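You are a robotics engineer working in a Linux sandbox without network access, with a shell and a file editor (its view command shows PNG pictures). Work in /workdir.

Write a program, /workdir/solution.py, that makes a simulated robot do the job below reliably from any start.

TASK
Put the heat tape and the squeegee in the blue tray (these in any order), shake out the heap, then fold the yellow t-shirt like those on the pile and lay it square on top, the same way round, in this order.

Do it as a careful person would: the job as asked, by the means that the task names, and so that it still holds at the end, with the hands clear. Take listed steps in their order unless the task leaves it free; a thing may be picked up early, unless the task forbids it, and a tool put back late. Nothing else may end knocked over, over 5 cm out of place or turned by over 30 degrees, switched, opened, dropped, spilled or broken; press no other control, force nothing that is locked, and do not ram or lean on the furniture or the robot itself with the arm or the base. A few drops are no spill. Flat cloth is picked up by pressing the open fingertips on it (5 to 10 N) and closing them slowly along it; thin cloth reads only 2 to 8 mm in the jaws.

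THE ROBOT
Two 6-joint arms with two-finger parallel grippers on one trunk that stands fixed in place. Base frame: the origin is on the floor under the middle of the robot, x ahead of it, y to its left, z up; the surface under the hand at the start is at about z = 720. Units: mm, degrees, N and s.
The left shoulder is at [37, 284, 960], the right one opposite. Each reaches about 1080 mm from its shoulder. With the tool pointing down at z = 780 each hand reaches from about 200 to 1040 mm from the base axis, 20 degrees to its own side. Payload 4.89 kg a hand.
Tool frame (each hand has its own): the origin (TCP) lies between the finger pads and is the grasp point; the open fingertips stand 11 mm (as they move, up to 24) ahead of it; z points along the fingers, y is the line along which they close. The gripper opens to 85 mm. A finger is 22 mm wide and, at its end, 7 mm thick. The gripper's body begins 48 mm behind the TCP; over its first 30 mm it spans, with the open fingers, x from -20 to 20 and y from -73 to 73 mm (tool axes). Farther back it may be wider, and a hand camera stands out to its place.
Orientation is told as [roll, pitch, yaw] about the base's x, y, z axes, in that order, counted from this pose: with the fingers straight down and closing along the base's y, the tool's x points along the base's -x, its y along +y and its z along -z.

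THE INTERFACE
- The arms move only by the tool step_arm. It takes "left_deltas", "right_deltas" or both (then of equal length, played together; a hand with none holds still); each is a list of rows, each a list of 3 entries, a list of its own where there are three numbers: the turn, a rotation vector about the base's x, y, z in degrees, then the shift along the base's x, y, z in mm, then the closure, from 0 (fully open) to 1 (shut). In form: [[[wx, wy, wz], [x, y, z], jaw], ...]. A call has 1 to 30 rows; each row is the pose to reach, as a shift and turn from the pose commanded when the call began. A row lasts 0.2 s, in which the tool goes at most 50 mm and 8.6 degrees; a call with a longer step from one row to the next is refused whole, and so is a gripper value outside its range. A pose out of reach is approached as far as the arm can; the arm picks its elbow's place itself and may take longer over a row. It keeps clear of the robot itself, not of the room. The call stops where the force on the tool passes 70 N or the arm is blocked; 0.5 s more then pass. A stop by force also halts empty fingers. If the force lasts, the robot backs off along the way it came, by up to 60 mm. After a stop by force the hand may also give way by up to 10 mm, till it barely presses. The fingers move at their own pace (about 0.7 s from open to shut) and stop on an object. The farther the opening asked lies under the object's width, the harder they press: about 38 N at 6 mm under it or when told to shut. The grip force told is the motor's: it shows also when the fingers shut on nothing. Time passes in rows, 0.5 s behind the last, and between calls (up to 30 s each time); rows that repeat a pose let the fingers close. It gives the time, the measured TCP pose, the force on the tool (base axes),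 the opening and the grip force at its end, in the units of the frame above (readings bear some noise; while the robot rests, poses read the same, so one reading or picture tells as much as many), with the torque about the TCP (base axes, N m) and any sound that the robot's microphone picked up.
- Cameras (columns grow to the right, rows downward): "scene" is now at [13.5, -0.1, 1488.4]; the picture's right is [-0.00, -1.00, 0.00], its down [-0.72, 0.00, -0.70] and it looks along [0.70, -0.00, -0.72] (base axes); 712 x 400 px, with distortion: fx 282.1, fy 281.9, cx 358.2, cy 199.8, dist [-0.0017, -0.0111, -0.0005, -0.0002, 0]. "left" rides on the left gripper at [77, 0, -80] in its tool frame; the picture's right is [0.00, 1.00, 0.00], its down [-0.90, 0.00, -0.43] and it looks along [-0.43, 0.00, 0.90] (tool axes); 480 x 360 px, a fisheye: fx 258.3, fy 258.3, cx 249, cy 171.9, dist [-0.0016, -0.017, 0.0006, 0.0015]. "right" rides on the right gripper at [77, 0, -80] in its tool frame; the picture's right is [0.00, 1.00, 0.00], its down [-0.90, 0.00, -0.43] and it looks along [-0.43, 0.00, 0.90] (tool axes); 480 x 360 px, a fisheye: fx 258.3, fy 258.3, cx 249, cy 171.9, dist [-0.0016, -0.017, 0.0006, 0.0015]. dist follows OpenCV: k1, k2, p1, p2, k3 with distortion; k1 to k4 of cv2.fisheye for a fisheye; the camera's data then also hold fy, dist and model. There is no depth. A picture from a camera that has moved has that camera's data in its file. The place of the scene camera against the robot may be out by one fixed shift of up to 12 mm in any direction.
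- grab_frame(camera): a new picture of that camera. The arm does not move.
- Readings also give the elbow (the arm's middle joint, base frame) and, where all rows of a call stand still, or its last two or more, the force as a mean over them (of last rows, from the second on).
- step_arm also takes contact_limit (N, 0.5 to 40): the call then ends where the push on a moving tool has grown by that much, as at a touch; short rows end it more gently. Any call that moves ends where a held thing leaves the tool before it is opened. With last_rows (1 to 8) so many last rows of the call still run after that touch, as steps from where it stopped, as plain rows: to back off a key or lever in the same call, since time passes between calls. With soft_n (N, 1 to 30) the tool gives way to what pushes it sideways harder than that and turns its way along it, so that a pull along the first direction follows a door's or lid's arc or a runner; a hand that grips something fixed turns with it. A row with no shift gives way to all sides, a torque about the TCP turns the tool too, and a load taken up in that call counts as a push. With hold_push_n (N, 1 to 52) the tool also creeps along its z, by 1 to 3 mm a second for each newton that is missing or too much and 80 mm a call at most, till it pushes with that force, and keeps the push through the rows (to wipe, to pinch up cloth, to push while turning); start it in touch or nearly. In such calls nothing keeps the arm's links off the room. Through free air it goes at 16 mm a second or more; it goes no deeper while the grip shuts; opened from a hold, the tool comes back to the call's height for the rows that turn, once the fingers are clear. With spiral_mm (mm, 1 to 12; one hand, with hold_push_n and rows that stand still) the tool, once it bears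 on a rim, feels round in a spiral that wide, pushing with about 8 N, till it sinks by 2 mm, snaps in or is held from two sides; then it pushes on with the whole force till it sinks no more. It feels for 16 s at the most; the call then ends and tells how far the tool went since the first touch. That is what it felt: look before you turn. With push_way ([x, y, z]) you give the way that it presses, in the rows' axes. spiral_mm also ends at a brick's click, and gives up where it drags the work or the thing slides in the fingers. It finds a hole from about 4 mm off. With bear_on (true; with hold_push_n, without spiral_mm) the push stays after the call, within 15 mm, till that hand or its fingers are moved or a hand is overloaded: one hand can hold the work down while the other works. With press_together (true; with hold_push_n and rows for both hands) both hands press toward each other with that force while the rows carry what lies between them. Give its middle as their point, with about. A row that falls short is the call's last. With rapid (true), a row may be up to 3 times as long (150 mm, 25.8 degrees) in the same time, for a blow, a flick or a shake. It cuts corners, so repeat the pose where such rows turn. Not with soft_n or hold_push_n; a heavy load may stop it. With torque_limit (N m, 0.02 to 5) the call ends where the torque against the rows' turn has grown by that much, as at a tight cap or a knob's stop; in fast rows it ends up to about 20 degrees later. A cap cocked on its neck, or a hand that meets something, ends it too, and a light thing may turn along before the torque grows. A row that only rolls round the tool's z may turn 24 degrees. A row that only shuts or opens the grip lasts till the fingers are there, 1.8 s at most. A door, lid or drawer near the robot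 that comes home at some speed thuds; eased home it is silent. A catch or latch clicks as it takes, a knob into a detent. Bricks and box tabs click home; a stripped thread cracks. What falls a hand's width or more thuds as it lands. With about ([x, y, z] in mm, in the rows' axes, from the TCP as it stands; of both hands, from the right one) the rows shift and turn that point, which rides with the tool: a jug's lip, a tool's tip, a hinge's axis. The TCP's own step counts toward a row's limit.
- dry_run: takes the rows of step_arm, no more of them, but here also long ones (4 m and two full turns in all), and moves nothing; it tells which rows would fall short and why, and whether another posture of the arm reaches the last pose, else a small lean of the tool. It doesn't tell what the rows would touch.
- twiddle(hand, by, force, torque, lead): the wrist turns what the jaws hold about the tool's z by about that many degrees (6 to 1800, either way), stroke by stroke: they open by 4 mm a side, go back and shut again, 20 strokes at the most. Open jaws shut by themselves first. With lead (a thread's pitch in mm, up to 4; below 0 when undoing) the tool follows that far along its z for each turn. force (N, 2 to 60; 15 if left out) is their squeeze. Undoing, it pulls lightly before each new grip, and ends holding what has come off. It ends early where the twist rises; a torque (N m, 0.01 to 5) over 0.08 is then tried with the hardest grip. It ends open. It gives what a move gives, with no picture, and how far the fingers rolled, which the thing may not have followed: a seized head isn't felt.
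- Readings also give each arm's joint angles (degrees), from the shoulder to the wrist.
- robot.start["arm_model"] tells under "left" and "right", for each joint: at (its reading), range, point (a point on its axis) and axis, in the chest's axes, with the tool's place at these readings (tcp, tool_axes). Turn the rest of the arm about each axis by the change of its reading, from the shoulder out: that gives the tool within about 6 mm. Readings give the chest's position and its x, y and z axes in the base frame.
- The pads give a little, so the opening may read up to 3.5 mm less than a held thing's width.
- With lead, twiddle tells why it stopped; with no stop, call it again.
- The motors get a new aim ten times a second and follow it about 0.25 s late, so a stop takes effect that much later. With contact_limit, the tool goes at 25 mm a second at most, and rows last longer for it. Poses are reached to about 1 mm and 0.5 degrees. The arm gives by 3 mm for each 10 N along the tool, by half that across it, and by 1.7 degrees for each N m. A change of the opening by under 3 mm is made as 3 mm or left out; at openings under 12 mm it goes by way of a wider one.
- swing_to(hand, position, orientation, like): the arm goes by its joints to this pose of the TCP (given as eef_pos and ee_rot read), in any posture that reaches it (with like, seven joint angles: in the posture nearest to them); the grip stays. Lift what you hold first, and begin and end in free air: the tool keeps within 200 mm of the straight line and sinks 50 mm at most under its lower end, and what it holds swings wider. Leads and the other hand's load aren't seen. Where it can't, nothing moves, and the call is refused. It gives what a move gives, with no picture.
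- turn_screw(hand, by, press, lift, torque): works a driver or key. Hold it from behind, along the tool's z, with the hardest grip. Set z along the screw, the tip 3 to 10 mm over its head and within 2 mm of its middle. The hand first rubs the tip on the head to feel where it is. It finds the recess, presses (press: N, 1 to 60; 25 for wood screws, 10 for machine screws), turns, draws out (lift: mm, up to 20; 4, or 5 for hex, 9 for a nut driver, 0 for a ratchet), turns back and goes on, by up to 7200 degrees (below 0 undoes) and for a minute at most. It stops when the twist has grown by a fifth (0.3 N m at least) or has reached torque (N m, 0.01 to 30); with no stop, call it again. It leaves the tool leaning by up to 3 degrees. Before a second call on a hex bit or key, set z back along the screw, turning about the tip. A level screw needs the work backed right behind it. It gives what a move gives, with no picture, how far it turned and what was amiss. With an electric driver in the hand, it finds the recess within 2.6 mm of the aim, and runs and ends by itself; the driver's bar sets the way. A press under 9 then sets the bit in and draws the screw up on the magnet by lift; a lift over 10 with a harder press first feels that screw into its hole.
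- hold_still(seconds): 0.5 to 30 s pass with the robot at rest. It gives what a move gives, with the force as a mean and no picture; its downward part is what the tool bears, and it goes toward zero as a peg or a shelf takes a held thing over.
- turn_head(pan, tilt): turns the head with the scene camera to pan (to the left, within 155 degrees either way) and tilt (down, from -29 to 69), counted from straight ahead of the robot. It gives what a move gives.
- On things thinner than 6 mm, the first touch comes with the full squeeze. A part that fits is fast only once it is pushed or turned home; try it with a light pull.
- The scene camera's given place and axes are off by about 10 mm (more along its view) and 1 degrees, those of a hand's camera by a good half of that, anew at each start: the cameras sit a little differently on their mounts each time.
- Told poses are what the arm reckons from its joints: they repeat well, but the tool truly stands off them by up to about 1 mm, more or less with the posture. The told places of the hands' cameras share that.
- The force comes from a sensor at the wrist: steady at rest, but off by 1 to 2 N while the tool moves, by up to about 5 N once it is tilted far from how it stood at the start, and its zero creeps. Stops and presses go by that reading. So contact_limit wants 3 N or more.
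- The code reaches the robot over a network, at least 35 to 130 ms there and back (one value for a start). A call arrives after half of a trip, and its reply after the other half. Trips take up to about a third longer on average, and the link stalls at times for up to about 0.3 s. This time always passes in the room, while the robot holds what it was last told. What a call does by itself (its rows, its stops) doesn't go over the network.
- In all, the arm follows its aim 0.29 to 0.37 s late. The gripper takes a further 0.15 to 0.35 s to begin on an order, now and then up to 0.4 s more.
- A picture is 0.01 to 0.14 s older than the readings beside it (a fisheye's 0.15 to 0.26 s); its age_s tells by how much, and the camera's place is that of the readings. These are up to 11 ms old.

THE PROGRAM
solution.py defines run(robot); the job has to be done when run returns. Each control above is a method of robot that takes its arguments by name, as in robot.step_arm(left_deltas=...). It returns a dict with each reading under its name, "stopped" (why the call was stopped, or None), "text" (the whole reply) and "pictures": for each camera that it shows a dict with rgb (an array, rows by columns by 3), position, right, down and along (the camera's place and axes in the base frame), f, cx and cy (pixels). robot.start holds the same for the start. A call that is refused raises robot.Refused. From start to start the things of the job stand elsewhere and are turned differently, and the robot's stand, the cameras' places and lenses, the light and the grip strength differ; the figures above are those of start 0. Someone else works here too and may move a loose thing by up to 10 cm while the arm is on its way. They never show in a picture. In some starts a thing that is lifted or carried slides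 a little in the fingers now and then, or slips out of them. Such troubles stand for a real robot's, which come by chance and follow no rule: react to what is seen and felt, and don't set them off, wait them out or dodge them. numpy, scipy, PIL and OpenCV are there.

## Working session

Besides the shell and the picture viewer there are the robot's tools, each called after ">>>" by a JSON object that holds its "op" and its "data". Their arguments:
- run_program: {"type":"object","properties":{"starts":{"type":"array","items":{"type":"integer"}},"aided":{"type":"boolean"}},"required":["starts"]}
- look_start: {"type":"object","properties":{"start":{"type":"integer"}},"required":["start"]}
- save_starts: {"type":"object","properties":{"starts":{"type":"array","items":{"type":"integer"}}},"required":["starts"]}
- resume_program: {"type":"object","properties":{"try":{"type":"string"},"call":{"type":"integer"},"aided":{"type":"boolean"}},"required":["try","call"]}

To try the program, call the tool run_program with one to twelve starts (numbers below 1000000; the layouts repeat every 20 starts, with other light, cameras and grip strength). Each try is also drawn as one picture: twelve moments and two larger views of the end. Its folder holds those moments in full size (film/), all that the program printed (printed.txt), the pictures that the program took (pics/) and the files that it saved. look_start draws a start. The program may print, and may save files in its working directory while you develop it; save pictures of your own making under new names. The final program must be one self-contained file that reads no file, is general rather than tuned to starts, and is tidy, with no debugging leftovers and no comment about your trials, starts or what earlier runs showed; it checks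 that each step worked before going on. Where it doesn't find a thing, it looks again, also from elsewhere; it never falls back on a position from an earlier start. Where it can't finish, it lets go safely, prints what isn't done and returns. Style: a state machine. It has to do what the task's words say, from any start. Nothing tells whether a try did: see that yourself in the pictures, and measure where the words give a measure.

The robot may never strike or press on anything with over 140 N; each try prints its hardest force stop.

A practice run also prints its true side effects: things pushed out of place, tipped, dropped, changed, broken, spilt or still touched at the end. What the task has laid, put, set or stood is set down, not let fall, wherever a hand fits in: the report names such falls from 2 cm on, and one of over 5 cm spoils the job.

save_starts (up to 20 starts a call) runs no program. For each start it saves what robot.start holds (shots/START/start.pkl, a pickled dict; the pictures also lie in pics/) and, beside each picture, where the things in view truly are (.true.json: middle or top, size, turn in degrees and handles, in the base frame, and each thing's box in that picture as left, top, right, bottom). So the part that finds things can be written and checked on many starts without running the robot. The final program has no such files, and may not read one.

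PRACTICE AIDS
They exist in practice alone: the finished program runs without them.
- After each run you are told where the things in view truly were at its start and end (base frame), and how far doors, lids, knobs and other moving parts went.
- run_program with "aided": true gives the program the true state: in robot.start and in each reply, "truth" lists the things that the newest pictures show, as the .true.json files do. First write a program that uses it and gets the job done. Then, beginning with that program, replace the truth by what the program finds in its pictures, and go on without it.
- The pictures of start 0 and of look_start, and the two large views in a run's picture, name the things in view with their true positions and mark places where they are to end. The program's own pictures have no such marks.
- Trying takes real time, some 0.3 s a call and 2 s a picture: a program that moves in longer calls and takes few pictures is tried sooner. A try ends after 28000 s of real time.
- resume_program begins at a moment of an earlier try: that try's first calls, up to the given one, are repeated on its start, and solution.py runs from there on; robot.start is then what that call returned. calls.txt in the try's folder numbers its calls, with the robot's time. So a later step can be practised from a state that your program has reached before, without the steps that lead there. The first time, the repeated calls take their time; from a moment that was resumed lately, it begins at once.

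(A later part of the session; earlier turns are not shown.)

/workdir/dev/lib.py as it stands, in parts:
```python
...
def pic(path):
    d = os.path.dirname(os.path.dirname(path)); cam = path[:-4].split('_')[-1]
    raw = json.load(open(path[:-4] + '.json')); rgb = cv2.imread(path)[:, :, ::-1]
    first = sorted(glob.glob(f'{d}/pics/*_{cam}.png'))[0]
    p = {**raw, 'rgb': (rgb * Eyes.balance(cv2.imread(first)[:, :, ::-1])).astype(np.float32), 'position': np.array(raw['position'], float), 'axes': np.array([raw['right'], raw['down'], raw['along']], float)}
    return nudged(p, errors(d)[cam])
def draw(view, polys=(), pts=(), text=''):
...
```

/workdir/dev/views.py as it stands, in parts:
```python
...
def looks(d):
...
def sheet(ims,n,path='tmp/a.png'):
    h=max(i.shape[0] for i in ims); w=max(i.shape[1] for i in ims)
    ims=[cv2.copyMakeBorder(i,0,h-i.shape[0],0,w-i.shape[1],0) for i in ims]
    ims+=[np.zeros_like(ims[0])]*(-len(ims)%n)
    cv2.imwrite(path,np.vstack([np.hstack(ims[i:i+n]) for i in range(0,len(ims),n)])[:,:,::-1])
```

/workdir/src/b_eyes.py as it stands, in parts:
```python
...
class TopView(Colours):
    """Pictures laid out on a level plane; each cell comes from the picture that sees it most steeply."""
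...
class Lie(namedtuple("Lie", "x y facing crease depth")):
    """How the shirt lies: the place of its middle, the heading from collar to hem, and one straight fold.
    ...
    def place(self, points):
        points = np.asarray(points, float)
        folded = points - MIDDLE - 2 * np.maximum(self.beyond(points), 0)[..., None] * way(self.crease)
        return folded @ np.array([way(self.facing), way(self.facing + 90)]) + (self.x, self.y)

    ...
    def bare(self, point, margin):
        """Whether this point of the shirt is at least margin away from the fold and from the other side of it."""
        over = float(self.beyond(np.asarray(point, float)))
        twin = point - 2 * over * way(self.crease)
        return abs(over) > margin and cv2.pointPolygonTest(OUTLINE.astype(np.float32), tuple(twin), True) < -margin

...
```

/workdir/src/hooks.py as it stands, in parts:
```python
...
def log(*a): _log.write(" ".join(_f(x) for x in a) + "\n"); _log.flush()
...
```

```bash
cd /workdir && cat src/hooks.py src/x3.py build.sh; cat dev/brief.py dev/seq.py dev/hang.py dev/pile.py dev/lib.py
```

```text
# ================================================================ development only
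import time, traceback
_log = open("log.txt", "w")
_S = {"n": 0, "stage": "", "truth": None}
def _f(x):
    if isinstance(x, (np.ndarray, float, np.floating)): return str(np.round(x, 1).tolist())
    if isinstance(x, (tuple, list)): return "(" + " ".join(_f(v) for v in x) + ")"
    return str(x)
def log(*a): _log.write(" ".join(_f(x) for x in a) + "\n"); _log.flush()
STARTS = {560.7: 0, 675.9: 1, 598.0: 2, 656.1: 3, 593.6: 4, 664.6: 5, 685.7: 6, 619.3: 7, 544.5: 8, 591.7: 9, 614.4: 10, 616.4: 11, 652.0: 12, 645.2: 13, 561.6: 14, 674.5: 15, 535.8: 17, 600.4: 18, 641.5: 19}
class Spy:
    def __init__(s, robot): s.r = robot; s.start = robot.start; s.Refused = robot.Refused; s.t = robot.start["time_s"]
    def step_arm(s, **kw):
        t = time.time(); L = s.r.step_arm(**kw); _S["n"] += 1
        hs = [h for h in HANDS if h + "_deltas" in kw]
        log("#%d t=%.1f dt=%.1f rows=%d real=%.0f" % (_S["n"], L["time_s"], L["time_s"] - s.t, len(kw[hs[0] + "_deltas"]), time.time() - t),
            *[h[0] + str([round(v) for v in L[h + "_eef_pos"]]) + " F" + _f(np.array(L[h + "_force"])) + " w" + str(L[h + "_gripper_width"]) for h in hs], L["stopped"] or "")
        s.t = L["time_s"]; return L
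    def grab_frame(s, camera, tag=None):
        r = s.r.grab_frame(camera=camera); _S["n"] += 1
        log("#%d look" % _S["n"], camera, tag or _S["stage"]); _S["truth"] = r.get("truth") or _S["truth"]
        for t in r.get("truth") or []:
            if t["name"] == "yellow t-shirt" and "own_corners" in t:
                log("   truth", np.array(t["own_corners"]).astype(int), np.array(t["neck"]).astype(int), "open", "%.2f" % t["lies_open"], "top", t["top_z"])
        return r
    def dry_run(s, **kw):
        r = s.r.dry_run(**kw); _S["n"] += 1
        if "fall short" in r["text"]: log("   dry", r["text"][:110])
        return r
    def __getattr__(s, k): _S["n"] += 1; return getattr(s.r, k)
def _wrap(cls, name, before=None, after=None):
    old = getattr(cls, name)
    def new(self, *a, **k):
        if before: before(self, *a, **k)
        out = old(self, *a, **k)
        if after: after(self, out, *a, **k)
        return out
    new.__name__ = name; setattr(cls, name, new)
def _stage(name):
    def f(self, *a, **k):
        _S["stage"] = name; _S["job"] = self; log("==", name, "t=%.0f" % self.arms.reading["time_s"])
        if "stage" in vars(type(self.arms.robot.r)): self.arms.robot.r.stage(name, self)
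    return f
for _n in [n for n in vars(Job) if n in "calibrate stow map_table inspect shake_heap shake_by_corner lay_by_ends lay_by_shoulders lay_by_hem fold_side check_side tuck fold_half stack check_stack recover".split()]: _wrap(Job, _n, _stage(_n))
def _gaps(self, rows, options):
    g, m = 1e9, 1e9
    for row in rows:
        P = {**self.pose, **row}; (a, ma), (b, mb) = (arm_shape(h, P[h]) for h in HANDS)
        if min(arm_gap(a, b) - 9, ma, mb) < min(g - 9, m): w = [(P[h].pos.round(), np.round(P[h].yaw), np.round(P[h].lean)) for h in HANDS]
        g, m = min(g, arm_gap(a, b)), min(m, ma, mb)
    if g < 12 or m < 3: log("   !! tight: gap %.0f reach %.0f" % (g, m), _S["stage"], w)
_wrap(Arms, "play", _gaps)
_wrap(Matcher, "fit", None, lambda self, out, *a, **k: log("   fit", "flat" if k.get("flat") else "fold", "%.2f" % out[0], out[1], "area", len(a[0]) * 4))
_wrap(Eyes, "calibrate", None, lambda self, out, *a: log("   calib", len(a[0]), out, self.error["left"], self.error["right"], "ERR", repr({k: v.round(3).tolist() for k, v in self.error.items()})))
_wrap(Job, "map_table", None, lambda self, out: log("   map", self.middle, self.near))
_wrap(Job, "see_pile", None, lambda self, out, z: log("   pile", out[0], out[2], [(t["centre"], t["yaw"]) for t in _S["truth"] or [] if t["name"].startswith("folded")]))
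_wrap(Job, "stretch", None, lambda self, out, *a: log("   span", out))
_wrap(Job, "pinch", lambda self, grips, *a, **k: log("   grips", [(h, g.start, g.axis, g.yaw) for h, g in grips.items()]))
_wrap(Arms, "nods_for", None, lambda self, out, *a, **k: any(out.values()) and log("   nods", _S["stage"], out))
_wrap(Job, "locate", None, lambda self, out, thing: log("   found", thing.name, out, [(t["centre"], t["yaw"]) for t in _S["truth"] or [] if t["name"] == thing.name.replace("tray", "blue tray")]))
_Setback_init = Setback.__init__
Setback.__init__ = lambda s, m: (log("   SETBACK", m), _Setback_init(s, m))[1]
def snap(job, tag, cams=("scene",)):
    for c in cams: job.arms.robot.grab_frame(camera=c, tag=tag)
def run(robot):
    spy = Spy(robot); job = Job(spy); sid = STARTS.get(robot.start["left_eef_pos"][0], -1)
    try:
        setup(job, sid, spy)
        job.work()
    except Exception:
        log(traceback.format_exc()); print(traceback.format_exc().strip().split("\n")[-1][:150])
    log("end", job.arms.reading["time_s"])
class Enough(Exception): pass
VAR = {  # shoulder, flare (hang, mid, end), squeeze, nod out, lean, wiggle
 "base": dict(), "flare35": dict(flare=(35, 35, 0)), "flare60": dict(flare=(60, 45, 0)), "flareK": dict(flare=(30, 30, 30)),
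 "lean5": dict(lean=5), "squeeze": dict(squeeze=50), "wide": dict(sh=(60., 155), flare=(20, 20, 0)), "hem": dict(hem=True),
 "lean60": dict(lean=55), "flareN": dict(flare=(-35, -35, 0)), "wiggle": dict(wiggle=55), "flsq": dict(flare=(40, 40, 0), squeeze=35, sh=(42., 128))}
def frames_for(v, end, span, drop):
    f0, f1, f2 = v.get("flare", (0, 0, 0)); q = v.get("squeeze", 0); lean = v.get("lean", 35); w = v.get("wiggle", 0)
    path = [(drop + 90, drop + 25, f0, 0, 0), (drop + 70, drop - 15, f0, 0, 0), (drop - 10, drop - 40, f0, 0, 0), (180, 155, f0, 0, 0), (70, 55, f1, q, 0)]
    if w: path += [(50, 30, 0, 0, w), (25, 30, 0, 0, -w)]
    if q: path += [(40, 28, f1, q, 0)]
    path += [(0, 18, f2, 0, 0)]
    out = []
    for to_go, h, fl, sq, dy in path:
        nod = v.get("nod", 0) * (h > 40)
        out.append({hand: Pose.with_tips(at(end + (to_go, dy + side * (span / 2 - sq)), TABLE + h), -side * (90 + fl), (lean, side * nod)) for hand, side in SIDE.items()})
    return out
def setup(job, sid, spy):
    k = {0: 0, 1: 1, 2: 2, 3: 3, 5: 4, 6: 5, 7: 6, 8: 7, 9: 8, 10: 9, 12: 10, 13: 11}.get(sid, 0)
    names = list(VAR); todo = [names[(k + 5 * i) % 12] for i in range(6)]; cur = {}
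    old_inspect, old_sh, old_shake = Job.inspect, Job.lay_by_shoulders, Job.shake
    def lay_by_hem(self):
        _S["stage"] = "lay_by_hem"; log("== lay_by_hem t=%.0f" % self.arms.reading["time_s"])
        box = self.find_spine(); held = 25
        self.pinch(self.end_grips(box, Bite(36., 26., 14., 3.), 265))
        self.arms.move(Leg(bar(at((720, self.middle), 950), 265)), Leg(bar(at((560, self.middle), 1200), 265)))
        self.shake(HANDS); snap(self, "hang " + cur["n"]); x = self.near + 45 + 420
        self.arms.move(*[Leg(bar(at((x - g, self.middle), TABLE + h), 265, 0, (l, 0)), 180) for g, h, l in ((430, 440, 0), (410, 400, 0), (360, 350, 0), (60, 50, 12), (0, 18, 12))])
        self.let_go(HANDS); return self.inspect
    def inspect(self):
        nxt = old_inspect(self); t = self.arms.reading["time_s"]
        if nxt.__name__ in ("shake_heap", "shake_by_corner") and t > 430: raise Enough
        if nxt.__name__ == "fold_side" and todo and t < 480: nxt = self.lay_by_shoulders; flat = True
        else: flat = False
        if nxt.__name__ == "lay_by_shoulders":
            n = todo.pop(0) if todo and (flat or todo[0] not in ("hem", "wide")) else "base"; cur.update(n=n, v=VAR[n]); log("note", n)
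            globals()["SHOULDER"] = np.array(VAR[n].get("sh", (36., 115)))
            if n == "hem": return lambda: lay_by_hem(self)
        return nxt
    def shoulder_frames(self, end, span, drop):
        globals()["SHOULDER"] = np.array((36., 115)); fr = frames_for(cur["v"], end, span, drop)
        self.arms.move(Leg({h: p._replace(pos=at((620, p.pos[1]), p.pos[2] + 30), lean=(0., p.lean[1])) for h, p in fr[0].items()}))
        old_shake(self, HANDS); snap(self, "hang " + cur["n"]); return fr
    Job.inspect, Job.shoulder_frames = inspect, shoulder_frames
    Job.shake = lambda self, hands: None if _S["stage"] == "lay_by_shoulders" else old_shake(self, hands)
    def limit(self):
        if self.arms.reading["time_s"] > 560: raise Enough
    _wrap(Job, "recover", limit)
#!/bin/bash
# usage: build.sh [experiment]   (no argument: the final program)
cd /workdir
if [ -z "$1" ]; then cat src/a_core.py src/b_eyes.py src/c_job.py > solution.py
else cat src/a_core.py src/b_eyes.py src/c_job.py src/hooks.py src/$1.py > solution.py; fi
import sys,re,glob
for d in sorted(glob.glob(f'/workdir/runs/{sys.argv[1]}_start*'), key=lambda d:int(d.split('start')[1])):
    if len(sys.argv)>2 and d.split('start')[1] not in sys.argv[2:]: continue
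    out=[]
    for l in open(d+'/log.txt'):
        l=l.strip()
        if l.startswith('== '):
            n=l.split()[1]
            if n not in('calibrate','map_table','inspect'): out.append('|'+n.replace('shake_','sh_').replace('lay_by_','L_')+'@'+l.split('t=')[1])
        elif l.startswith('fit'): out.append(l.split()[1][:2]+l.split()[2])
        elif l.startswith('SETBACK'): out.append('!!'+l[8:60])
        elif l.startswith('span'): out.append('sp'+l.split()[1][:3])
        elif l.startswith('resync'): out.append('RS')
        elif l.startswith('!! tight'): out.append('T')
        elif l.startswith('end') or l.startswith('note'): out.append(l[:70])
    print(d.split('start')[1]+':',' '.join(out))
# usage: seq.py run starts(comma) tagregex [ncols]  -> top views of the survey pairs
from lib import *
run, starts, pat = sys.argv[1], sys.argv[2].split(','), sys.argv[3]
ims=[]
for s in starts:
    L=[o for o in looks(f'/workdir/runs/{run}_start{s}') if o[3]]
    i=0
    while i<len(L)-1:
        a,b=L[i],L[i+1]
        if a[0]==b[0]=='right' and a[1]==b[1] and re.fullmatch(pat,a[1]):
            P=[pic(a[3]),pic(b[3])]
            if P[0]['position'][0]>P[1]['position'][0]+120 and P[1]['position'][2]>1100:
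                v=TopView(P,724,(670,30),(320,320),2.0)
                if not (a[1]=='inspect' and v.yellow.sum()*4<45000 and len(ims)==0 and 0):
                    ims.append(draw(v,pts=[] if a[2] is None else list(zip(a[2],'HHSSN')),text=f'{s} {a[1]} {a[3][-13:-10]}'))
                i+=1
        i+=1
sheet(ims,int(sys.argv[4]) if len(sys.argv)>4 else 5,'/workdir/tmp/a.png')
print(len(ims))
from lib import *
run, starts, pat = sys.argv[1], sys.argv[2].split(','), sys.argv[3]
ims=[]
for s in starts:
    for o in looks(f'/workdir/runs/{run}_start{s}'):
        if o[3] and o[0]=='scene' and re.fullmatch(pat,o[1]):
            im=cv2.imread(o[3])[50:290,195:515,::-1].copy(); t=f'{s} {o[1][-12:]} {o[3][-13:-10]}'
            cv2.putText(im,t,(2,12),0,0.42,(0,0,0),3); cv2.putText(im,t,(2,12),0,0.42,(255,255,255),1); ims.append(im)
sheet(ims,int(sys.argv[4]) if len(sys.argv)>4 else 6,'/workdir/tmp/a.png'); print(len(ims))
from lib import *
run, starts = sys.argv[1], sys.argv[2].split(',')
ims=[];ims2=[]
for s in starts:
    L=[o for o in looks(f'/workdir/runs/{run}_start{s}') if o[3] and o[0]=='right' and o[1] in('stack','check_stack')]
    a,b=pic(L[0][3]),pic(L[-1][3])
    v=TopView([a],757,a['position'][:2]+(25,0),(260,220),1.0); box=box_round(v.xy[blobs(grown(grown(v.yellow,-3),3),20000)[0]])
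    ax=np.array([way(box.facing),way(box.facing+90)]); R=box.centre+np.array([(1,1),(1,-1),(-1,-1),(-1,1)])*(box.long/2,box.wide/2)@ax
    ims.append(draw(TopView([a],757,box.centre,(160,160),1.0),[R],text=f'{s} {box.long:.0f}x{box.wide:.0f}'))
    v=TopView([b],783,box.centre,(160,160),1.0); b2=box_round(v.xy[blobs(grown(grown(v.yellow,-3),3),20000)[0]])
    ims2.append(draw(v,[R],[] if L[-1][2] is None else list(zip(L[-1][2],'HHSSN')),text=f'{s} {b2.long:.0f}x{b2.wide:.0f} {(b2.centre-box.centre).round()} {b2.facing-box.facing:.0f}'))
sheet(ims+ims2,len(ims),'/workdir/tmp/a.png')
import sys, re, glob, json, runpy, os, numpy as np, cv2
sys.path.insert(0, '/workdir/dev')
from views import looks, sheet
G = {}
exec(''.join(open('/workdir/src/%s.py' % f).read() for f in ('a_core', 'b_eyes', 'c_job')), G)
globals().update({k: v for k, v in G.items() if not k.startswith('__')})
def errors(d):
    for l in open(d + '/log.txt'):
        if 'ERR' in l: return {k: np.array(v) for k, v in eval(l.split('ERR')[1]).items()}
    return {k: np.zeros(6) for k in ('scene', 'left', 'right')}
def pic(path):
    d = os.path.dirname(os.path.dirname(path)); cam = path[:-4].split('_')[-1]
    raw = json.load(open(path[:-4] + '.json')); rgb = cv2.imread(path)[:, :, ::-1]
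    first = sorted(glob.glob(f'{d}/pics/*_{cam}.png'))[0]
    p = {**raw, 'rgb': (rgb * Eyes.balance(cv2.imread(first)[:, :, ::-1])).astype(np.float32), 'position': np.array(raw['position'], float), 'axes': np.array([raw['right'], raw['down'], raw['along']], float)}
    return nudged(p, errors(d)[cam])
def draw(view, polys=(), pts=(), text=''):
    im = np.clip(view.rgb, 0, 255).astype(np.uint8)[::-1, ::-1].copy()
    px = lambda P: (view.xy[-1, -1] - np.asarray(P, float)[..., :2])[..., ::-1] / view.cell
    for P in polys: cv2.polylines(im, [np.int32(px(P) * 16)], True, (255, 0, 0), 1, cv2.LINE_AA, 4)
    for P, n in pts:
        c = tuple(np.int32(px(P)).tolist()); cv2.circle(im, c, 2, (200, 0, 200), -1); cv2.putText(im, n, (c[0] + 3, c[1]), 0, 0.4, (200, 0, 200), 1)
    cv2.putText(im, text, (2, 12), 0, 0.42, (0, 0, 0), 3); cv2.putText(im, text, (2, 12), 0, 0.42, (255, 255, 255), 1)
    return im
```

```bash
cd /workdir && python3 dev/brief.py 014 | sed 's/|stow@[0-9]* //g' | cut -c1-1400
```

```text
0: !!the squeegee is not between the fingers |recover@85 !!something is in the way of the fingers at the squeeg |recover@121 |sh_heap@196 |L_ends@229 sp476 fl2.58 fo0.09 |sh_by_corner@272 |L_ends@286 sp527 fl2.30 fo0.13 |sh_by_corner@329 |L_ends@339 sp471 fl1.95 fo0.09 |sh_by_corner@381 T |L_ends@391 sp440 fl1.42 fo0.11 note base |L_shoulders@433 fl0.32 note squeeze |L_shoulders@464 fl0.22 |fold_side@494 |fold_side@515 !!the arms have no room for the next move |recover@515 fl1.17 fo0.14 end 532.0
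1: !!the squeegee is not between the fingers |recover@88 !!something is in the way of the fingers at the squeeg |recover@128 !!something is in the way of the fingers at the squeeg |recover@168 !!something is in the way of the fingers at the squeeg |recover@208 !!something is in the way of the fingers at the squeeg |recover@248 !!something is in the way of the fingers at the squeeg |recover@288 !!something is in the way of the fingers at the squeeg |recover@327 !!something is in the way of the fingers at the squeeg end 379.2
2: |sh_heap@125 |L_ends@161 sp469 fl1.47 fo0.09 |sh_by_corner@202 |L_ends@214 sp482 fl1.11 fo0.12 |sh_by_corner@253 |L_ends@262 sp529 fl1.54 fo0.09 note flare60 |L_shoulders@300 fl0.30 note hem |L_hem@333 fl0.23 note base |L_shoulders@365 fl0.15 note squeeze |L_shoulders@395 fl0.18 note wiggle |L_shoulders@425 fl0.19 note flareK |L_shoulders@456 fl0.16 |fold_side@486 |fold_side@510 |fold_half@529 |stack@562 |check_stack@585 end 603.5
3: |sh_heap@116 |L_ends@152 sp529 fl2.08 fo0.17 note flareK |L_shoulders@189 fl0.12 note lean60 |L_shoulders@221 !!the arms have no room for the next move |recover@236 |L_ends@240 sp497 fl2.89 fo0.12 |sh_by_corner@278 |L_ends@287 sp499 fl1.02 fo0.10 |sh_by_corner@325 |L_ends@335 sp494 fl2.86 fo0.41 |sh_by_corner@377 |L_ends@389 sp504 fl4.94 fo1.08 |sh_by_corner@426 |L_ends@440 sp529 fl2.03 fo0.12 end 476.6
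5: |sh_heap@125 |L_ends@158 sp519 fl1.06 fo0.10 note lean5 |L_shoulders@196 !!the arms have no room for the next move |recover@215 |L_ends@218 !!the arms were stopped: stopped in row 13 (right hand |recover@244 |L_ends@246 sp489 fl3.25 fo0.21 |sh_by_corner@284 |L_ends@298 T sp479 fl2.40 fo0.19 |sh_by_corner@341 |L_ends@350 sp486 fl1.85 fo0.12 note flareN |L_shoulders@389 fl0.34 note flare60 |L_shoulders@422 fl0.32 note hem |L_hem@455 fl0.15 |fold_side@485 |fold_side@506 |fold_half@526 |stack@556 |check_stack@582 end 600.8
6: |sh_heap@139 |L_ends@176 sp524 fl1.80 fo0.10 note squeeze |L_shoulders@216 fl0.21 note wiggle |L_shoulders@252 fl0.14 note flareK |L_shoulders@285 fl0.13 note lean60 |L_shoulders@317 !!the arms have no room for the next move |recover@332 |L_ends@339 sp474 fl3.30 fo0.14 |sh_by_corner@380 |L_ends@390 sp526 fl1.72 fo0.13 note flare35 |L_shoulders@432 fl0.46 fo0.18 end 467.6
7: |sh_heap@127 |L_ends@163 sp521 fl1.61 fo0.12 note base |L_shoulders@205 fl0.18 note wide |L_shoulders@235 fl0.23 note flsq |L_shoulders@264 fl0.28 note lean5 |L_shoulders@296 !!the arms have no room for the next move |recover@312 |L_ends@314 sp462 fl3.43 fo0.20 |sh_by_corner@356 |L_ends@365 sp497 fl0.55 fo0.09 |sh_by_corner@406 |L_ends@426 sp506 fl2.48 fo0.26 end 467.7
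8: |sh_heap@129 |L_ends@157 sp529 fl1.96 fo0.13 |sh_by_corner@200 |L_ends@211 sp493 fl1.68 fo0.14 |sh_by_corner@250 |L_ends@262 sp472 fl1.48 fo0.07 note base |L_shoulders@305 !!the arms were stopped: stopped in row 4 (left hand): |recover@317 |L_ends@319 sp504 fl3.81 fo0.23 |sh_by_corner@358 |L_ends@368 sp374 fl1.80 fo0.48 |sh_by_corner@407 |L_ends@416 sp493 fl2.71 fo0.13 end 452.4
9: |sh_heap@121 T T |L_ends@155 sp415 fl3.14 fo0.31 |sh_by_corner@197 |L_ends@212 !!the arms were stopped: stopped in row 14 (right hand |recover@238 |L_ends@240 sp416 fl4.85 fo0.70 |sh_by_corner@279 |L_ends@292 T sp366 fl4.06 fo0.52 |sh_by_corner@331 |L_ends@348 T sp422 fl1.36 fo0.37 |sh_by_corner@391 |L_ends@403 T sp499 !!the left hand holds no cloth |recover@433 |L_ends@435 T sp498 fl3.08 fo0.48 end 473.2
10: |sh_heap@132 |L_ends@167 sp424 fl4.23 fo0.60 |sh_by_corner@210 |L_ends@224 sp439 fl1.90 fo0.61 |sh_by_corner@264 |L_ends@277 sp458 !!the right hand holds no cloth |recover@305 |L_ends@307 sp529 fl2.05 fo0.09 note flareN |L_shoulders@345 fl0.25 note flare60 |L_shoulders@380 fl0.39 note hem |L_hem@413 fl0.18 note base |L_shoulders@442 fl0.21 note squeeze |L_shoulders@473 fl0.24 |fold_side@504 |fold_side@526 |fold_half@546 |stack@572 |check_stack@597 end 616.3
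12: |sh_heap@118 |L_ends@151 sp520 fl1.72 fo0.16 note wiggle |L_shoulders@192 fl0.15 note flareK |L_shoulders@227 fl0.12 note lean60 |L_shoulders@257 !!the arms have no room for the next move |recover@274 |L_ends@278 sp483 fl3.05 fo0.12 |sh_by_corner@319 |L_ends@332 sp529 fl1.36 fo0.09 note flare35 |L_shoulders@374 fl0.36 note wide |L_shoulders@407 fl0.33 note flsq |L_shoulders@437 fl0.36 |fold_side@469 |fold_side@490 !!the arms have no room for the next move |recover@490 fl0.91 fo0.14 end 506.8
13: |sh_heap@134 |L_ends@171 sp512 fl2.21 fo0.10 note flsq |L_shoulders@214 fl0.24 note lean5 |L_shoulders@248 !!the arms have no room for the next move |recover@264 |L_ends@267 sp489 fl3.62 fo0.32 |sh_by_corner@311 |L_ends@328 sp504 fl2.25 fo0.13 |sh_by_corner@373 T |L_ends@385 sp487 fl0.82 fo0.09 |sh_by_corner@425 |L_ends@442 sp509 fl2.32 fo0.25 end 485.8
```

```bash
cd /workdir/dev && cat > var.py <<'EOF'
from lib import *
run=sys.argv[1]; want=sys.argv[2].split(',')
ims=[]
for d in sorted(glob.glob(f'/workdir/runs/{run}_start*'), key=lambda d:int(d.split('start')[1])):
    s=d.split('start')[1]
    L=[o for o in looks(d) if o[3]]
    for i,o in enumerate(L):
        if o[1].startswith('hang ') and o[1][5:] in want and i+2<len(L) and L[i+1][1]=='inspect':
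            a,b=L[i+1],L[i+2]
            v=TopView([pic(a[3]),pic(b[3])],724,(650,30),(280,280),1.6)
            ims.append((want.index(o[1][5:]),draw(v,text=f'{s} {o[1][5:]} top {"" if a[2] is None else ""}')))
ims=[i for _,i in sorted(ims,key=lambda t:t[0])]
sheet(ims,int(sys.argv[3]) if len(sys.argv)>3 else 5,'/workdir/tmp/a.png'); print(len(ims))
EOF
python3 var.py 014 flareK,wiggle,base,hem,squeeze 5
```

```text
18
```

View /workdir/tmp/a.png

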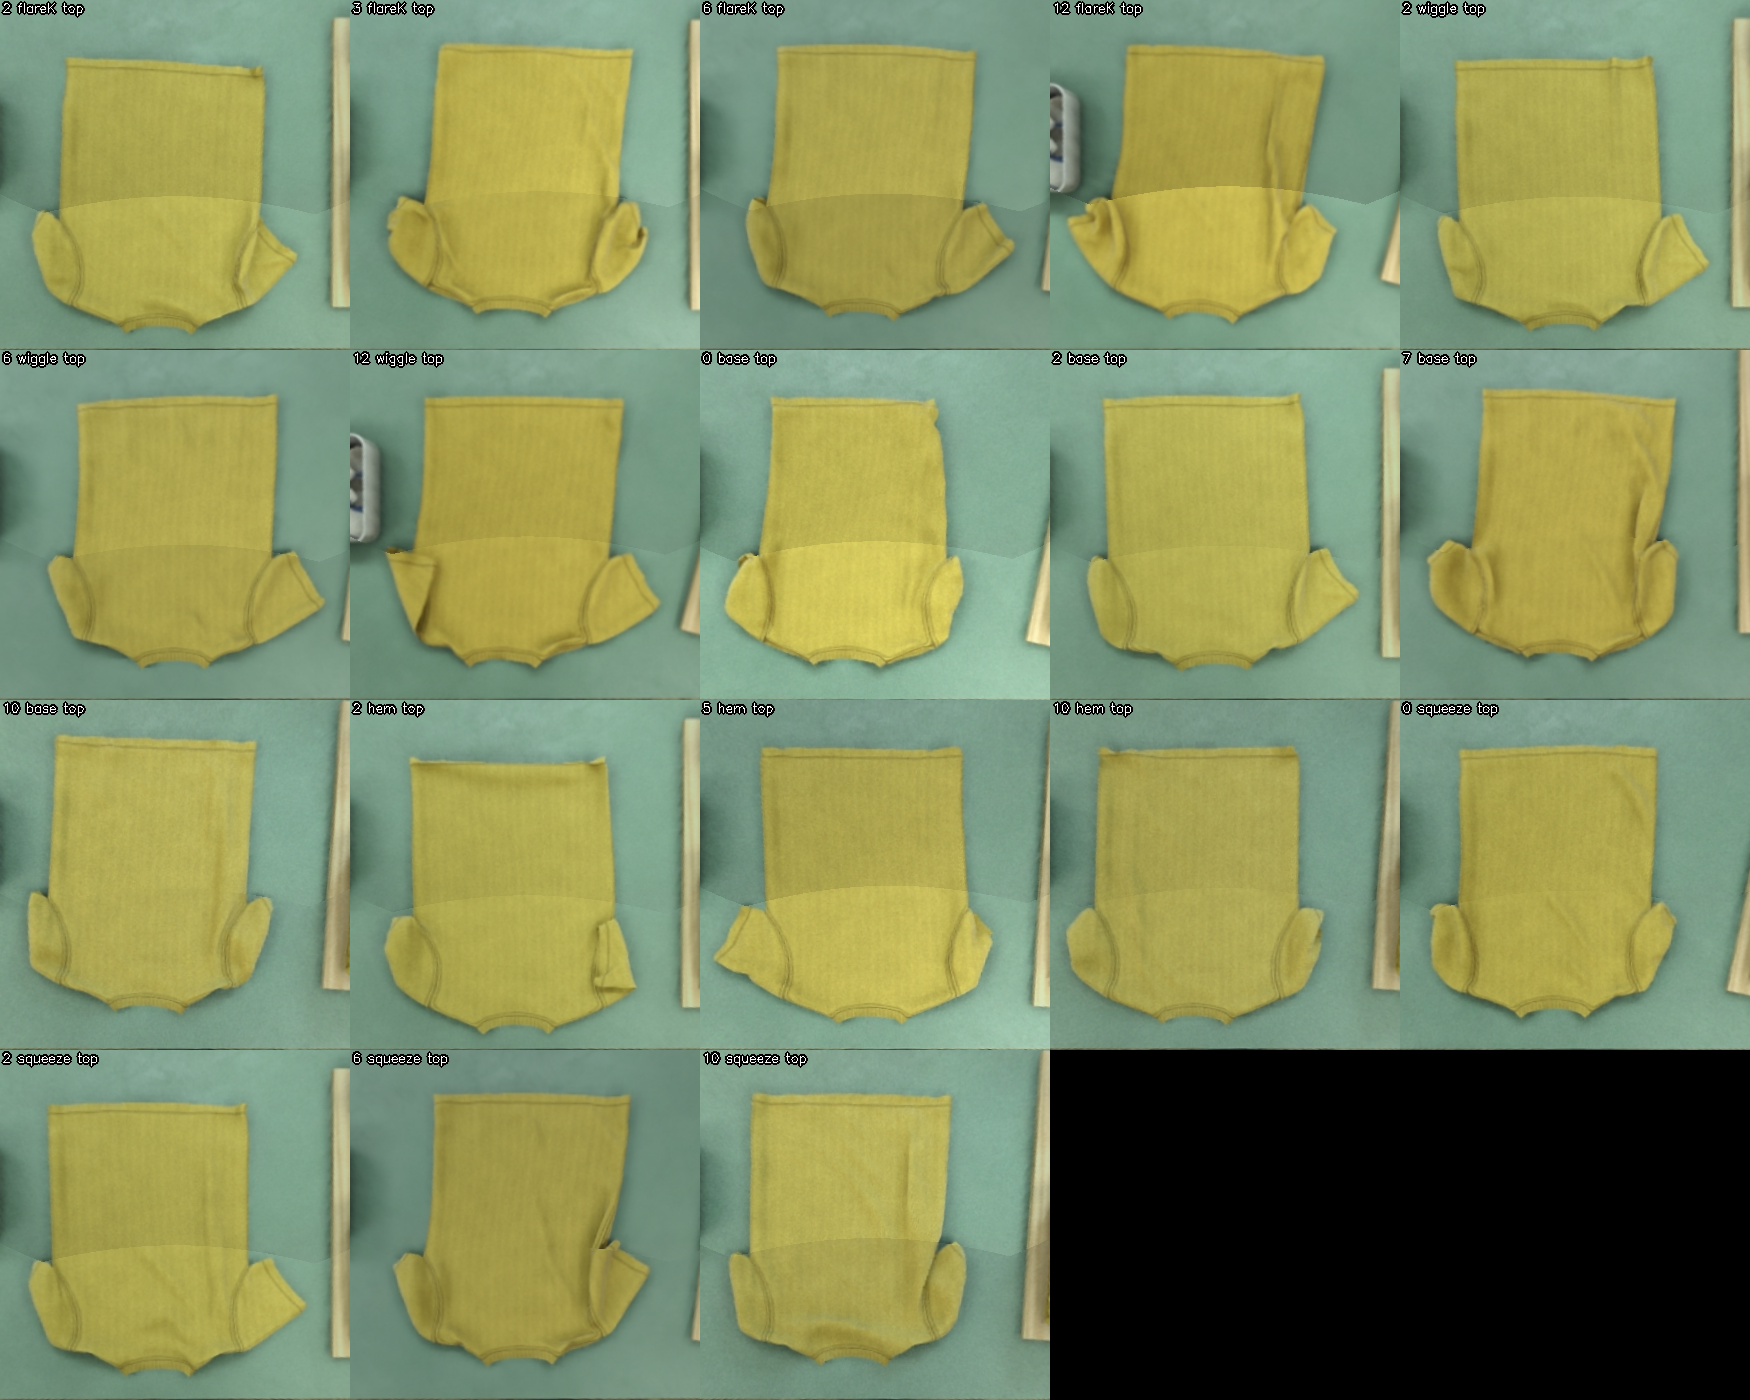

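```bash
cd /workdir/dev && cat fits.py; python3 fits.py 014 0,2,3,5,7,8 2>&1 | tail -3
```

```text
from lib import *
run, starts = sys.argv[1], sys.argv[2].split(',')
ims=[]
for s in starts:
    d=f'/workdir/runs/{run}_start{s}'; L=[o for o in looks(d)]; lines=open(d+'/log.txt').read().split('\n'); k=-1; fl=None
    for i,l in enumerate(lines):
        if re.match(r'#\d+ look',l): k+=1
        if l.startswith('   fit fold') and L[k][1]=='inspect':
            v=[float(x) for x in re.findall(r'-?\d+\.?\d*',l)]; lie=Lie(*v[1:6])
            nxt=[x for x in lines[i:] if x.startswith('==')][:1]
            if len(sys.argv)>3 and nxt and not re.search(sys.argv[3],nxt[0]): continue
            view=TopView([pic(L[k-1][3]),pic(L[k][3])],724,(630,40),(260,320),2.0)
            pts=list(zip(L[k][2],'HHSSN')) if L[k][2] is not None else []
            ims.append(draw(view,lie.parts(),pts+[(lie.place((50,115*q)),'o') for q in(1,-1)],f'{s} {v[0]} '+(nxt[0][3:] if nxt else '')))
sheet(ims,6,'/workdir/tmp/a.png'); print(len(ims))
28
```

View /workdir/tmp/a.png

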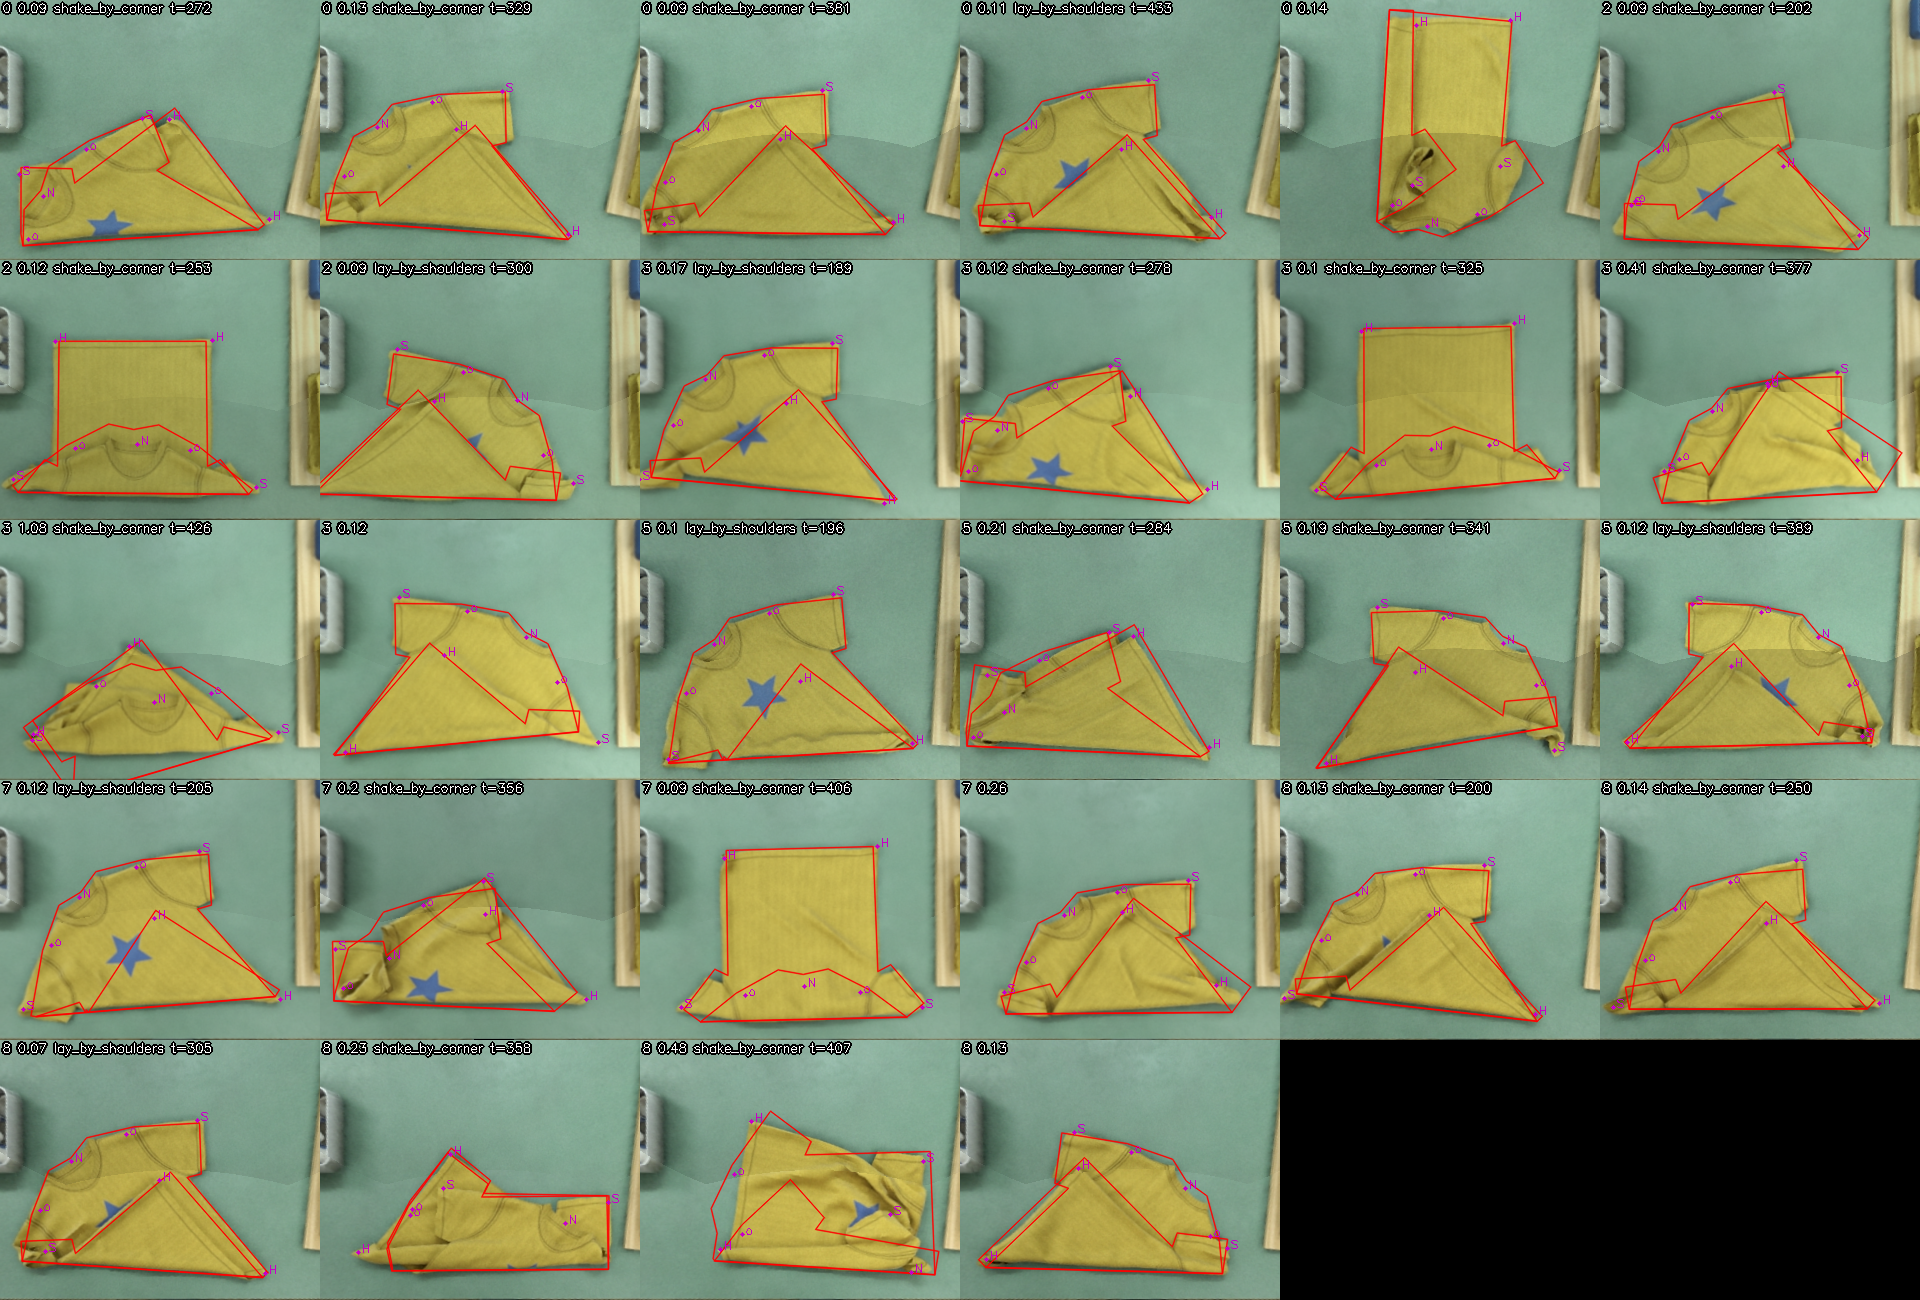

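```bash
cd /workdir/dev && cat > necks.py <<'EOF'
from lib import *
run, starts = sys.argv[1], sys.argv[2].split(',')
ims=[]
for s in starts:
    d=f'/workdir/runs/{run}_start{s}'; L=[o for o in looks(d)]; lines=open(d+'/log.txt').read().split('\n'); k=-1
    for i,l in enumerate(lines):
        if re.match(r'#\d+ look',l): k+=1
        if l.startswith('   fit fold') and L[k][1]=='inspect':
            v=[float(x) for x in re.findall(r'-?\d+\.?\d*',l)]; lie=Lie(*v[1:6])
            if v[0]>0.3 or not lie.bare(np.array([30.,0]),10): continue
            nxt=[x for x in lines[i:] if x.startswith('==')][:1]
            g=[x for x in lines[i:] if x.startswith('   grips')][:1]
            view=TopView([pic(L[k-1][3]),pic(L[k][3])],724,lie.place((70,0)),(130,130),1.0)
            ims.append(draw(view,[],[],f'{s} '+(nxt[0][3:] if nxt else '')+(' '+g[0].split()[1][2:7] if g else '')))
sheet(ims,7,'/workdir/tmp/a.png'); print(len(ims))
EOF
python3 necks.py 014 0,2,3,5,6,7,8,10,12,13
```

```text
27
```

View /workdir/tmp/a.png

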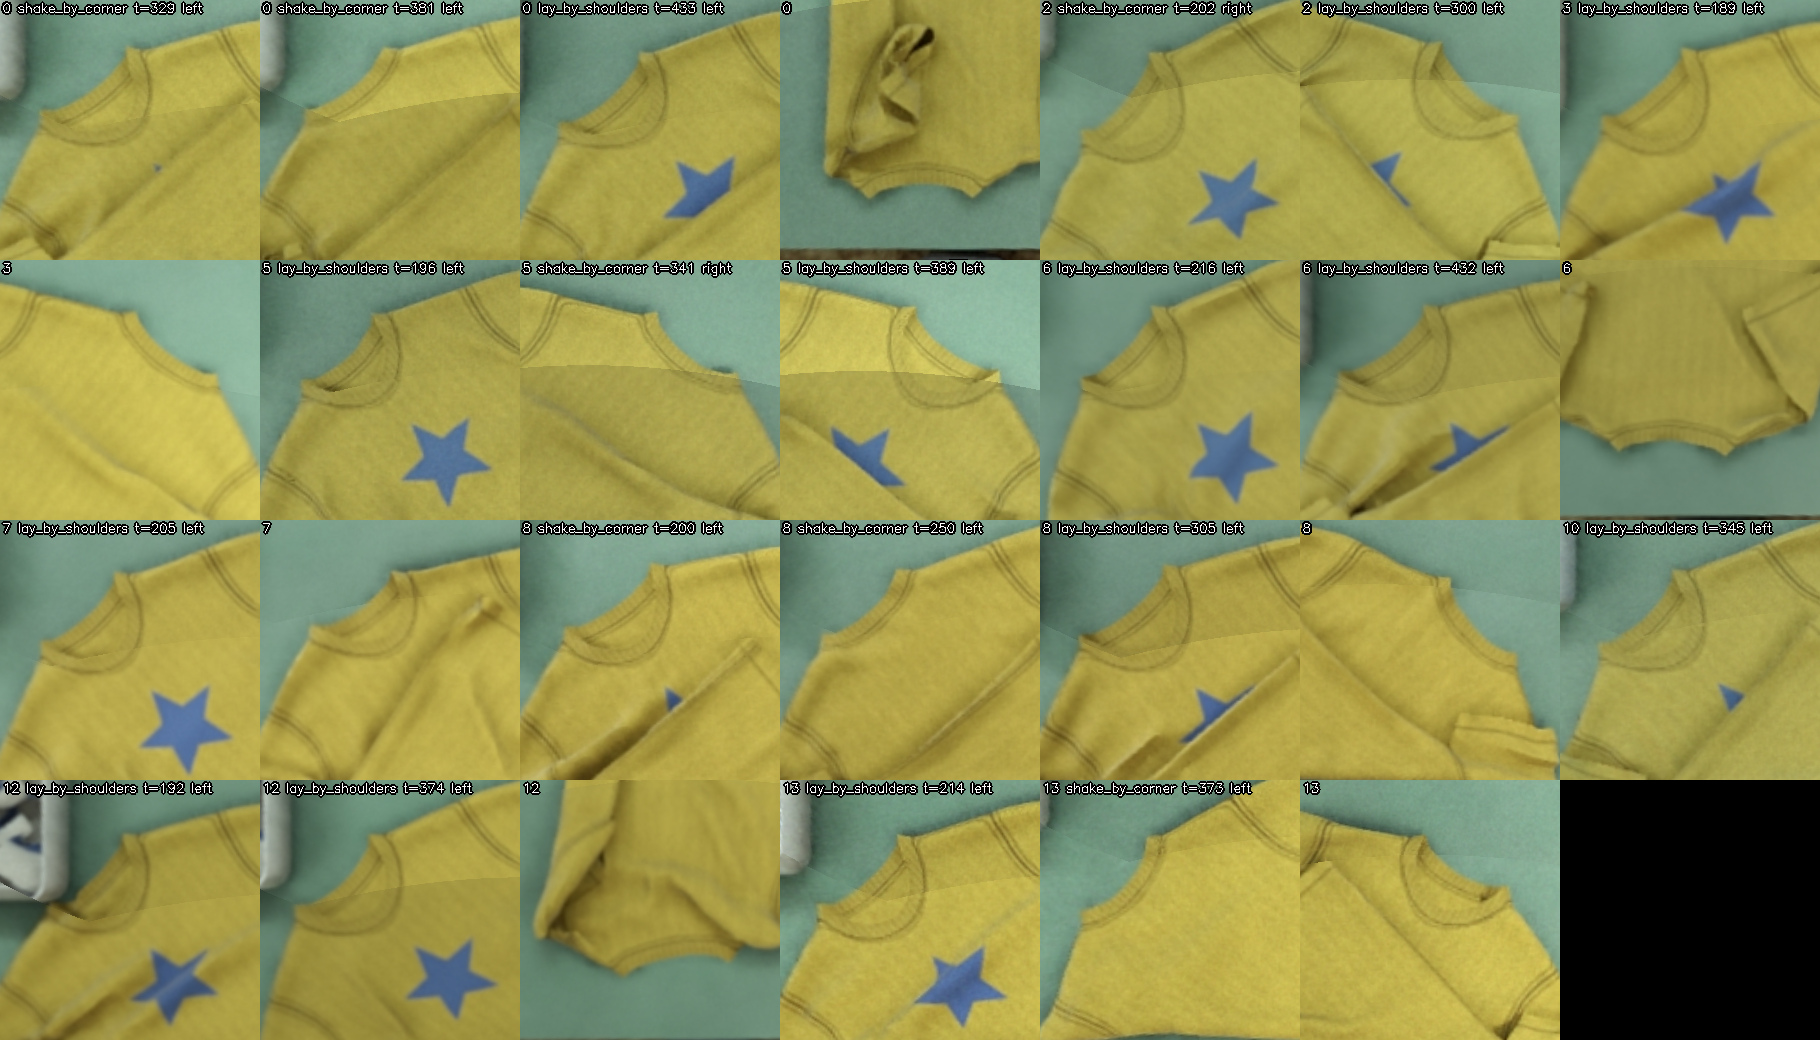

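```bash
cd /workdir/dev && python3 fits.py 014 9,10,13,6,12 2>&1 | tail -3
```

```text
21
```

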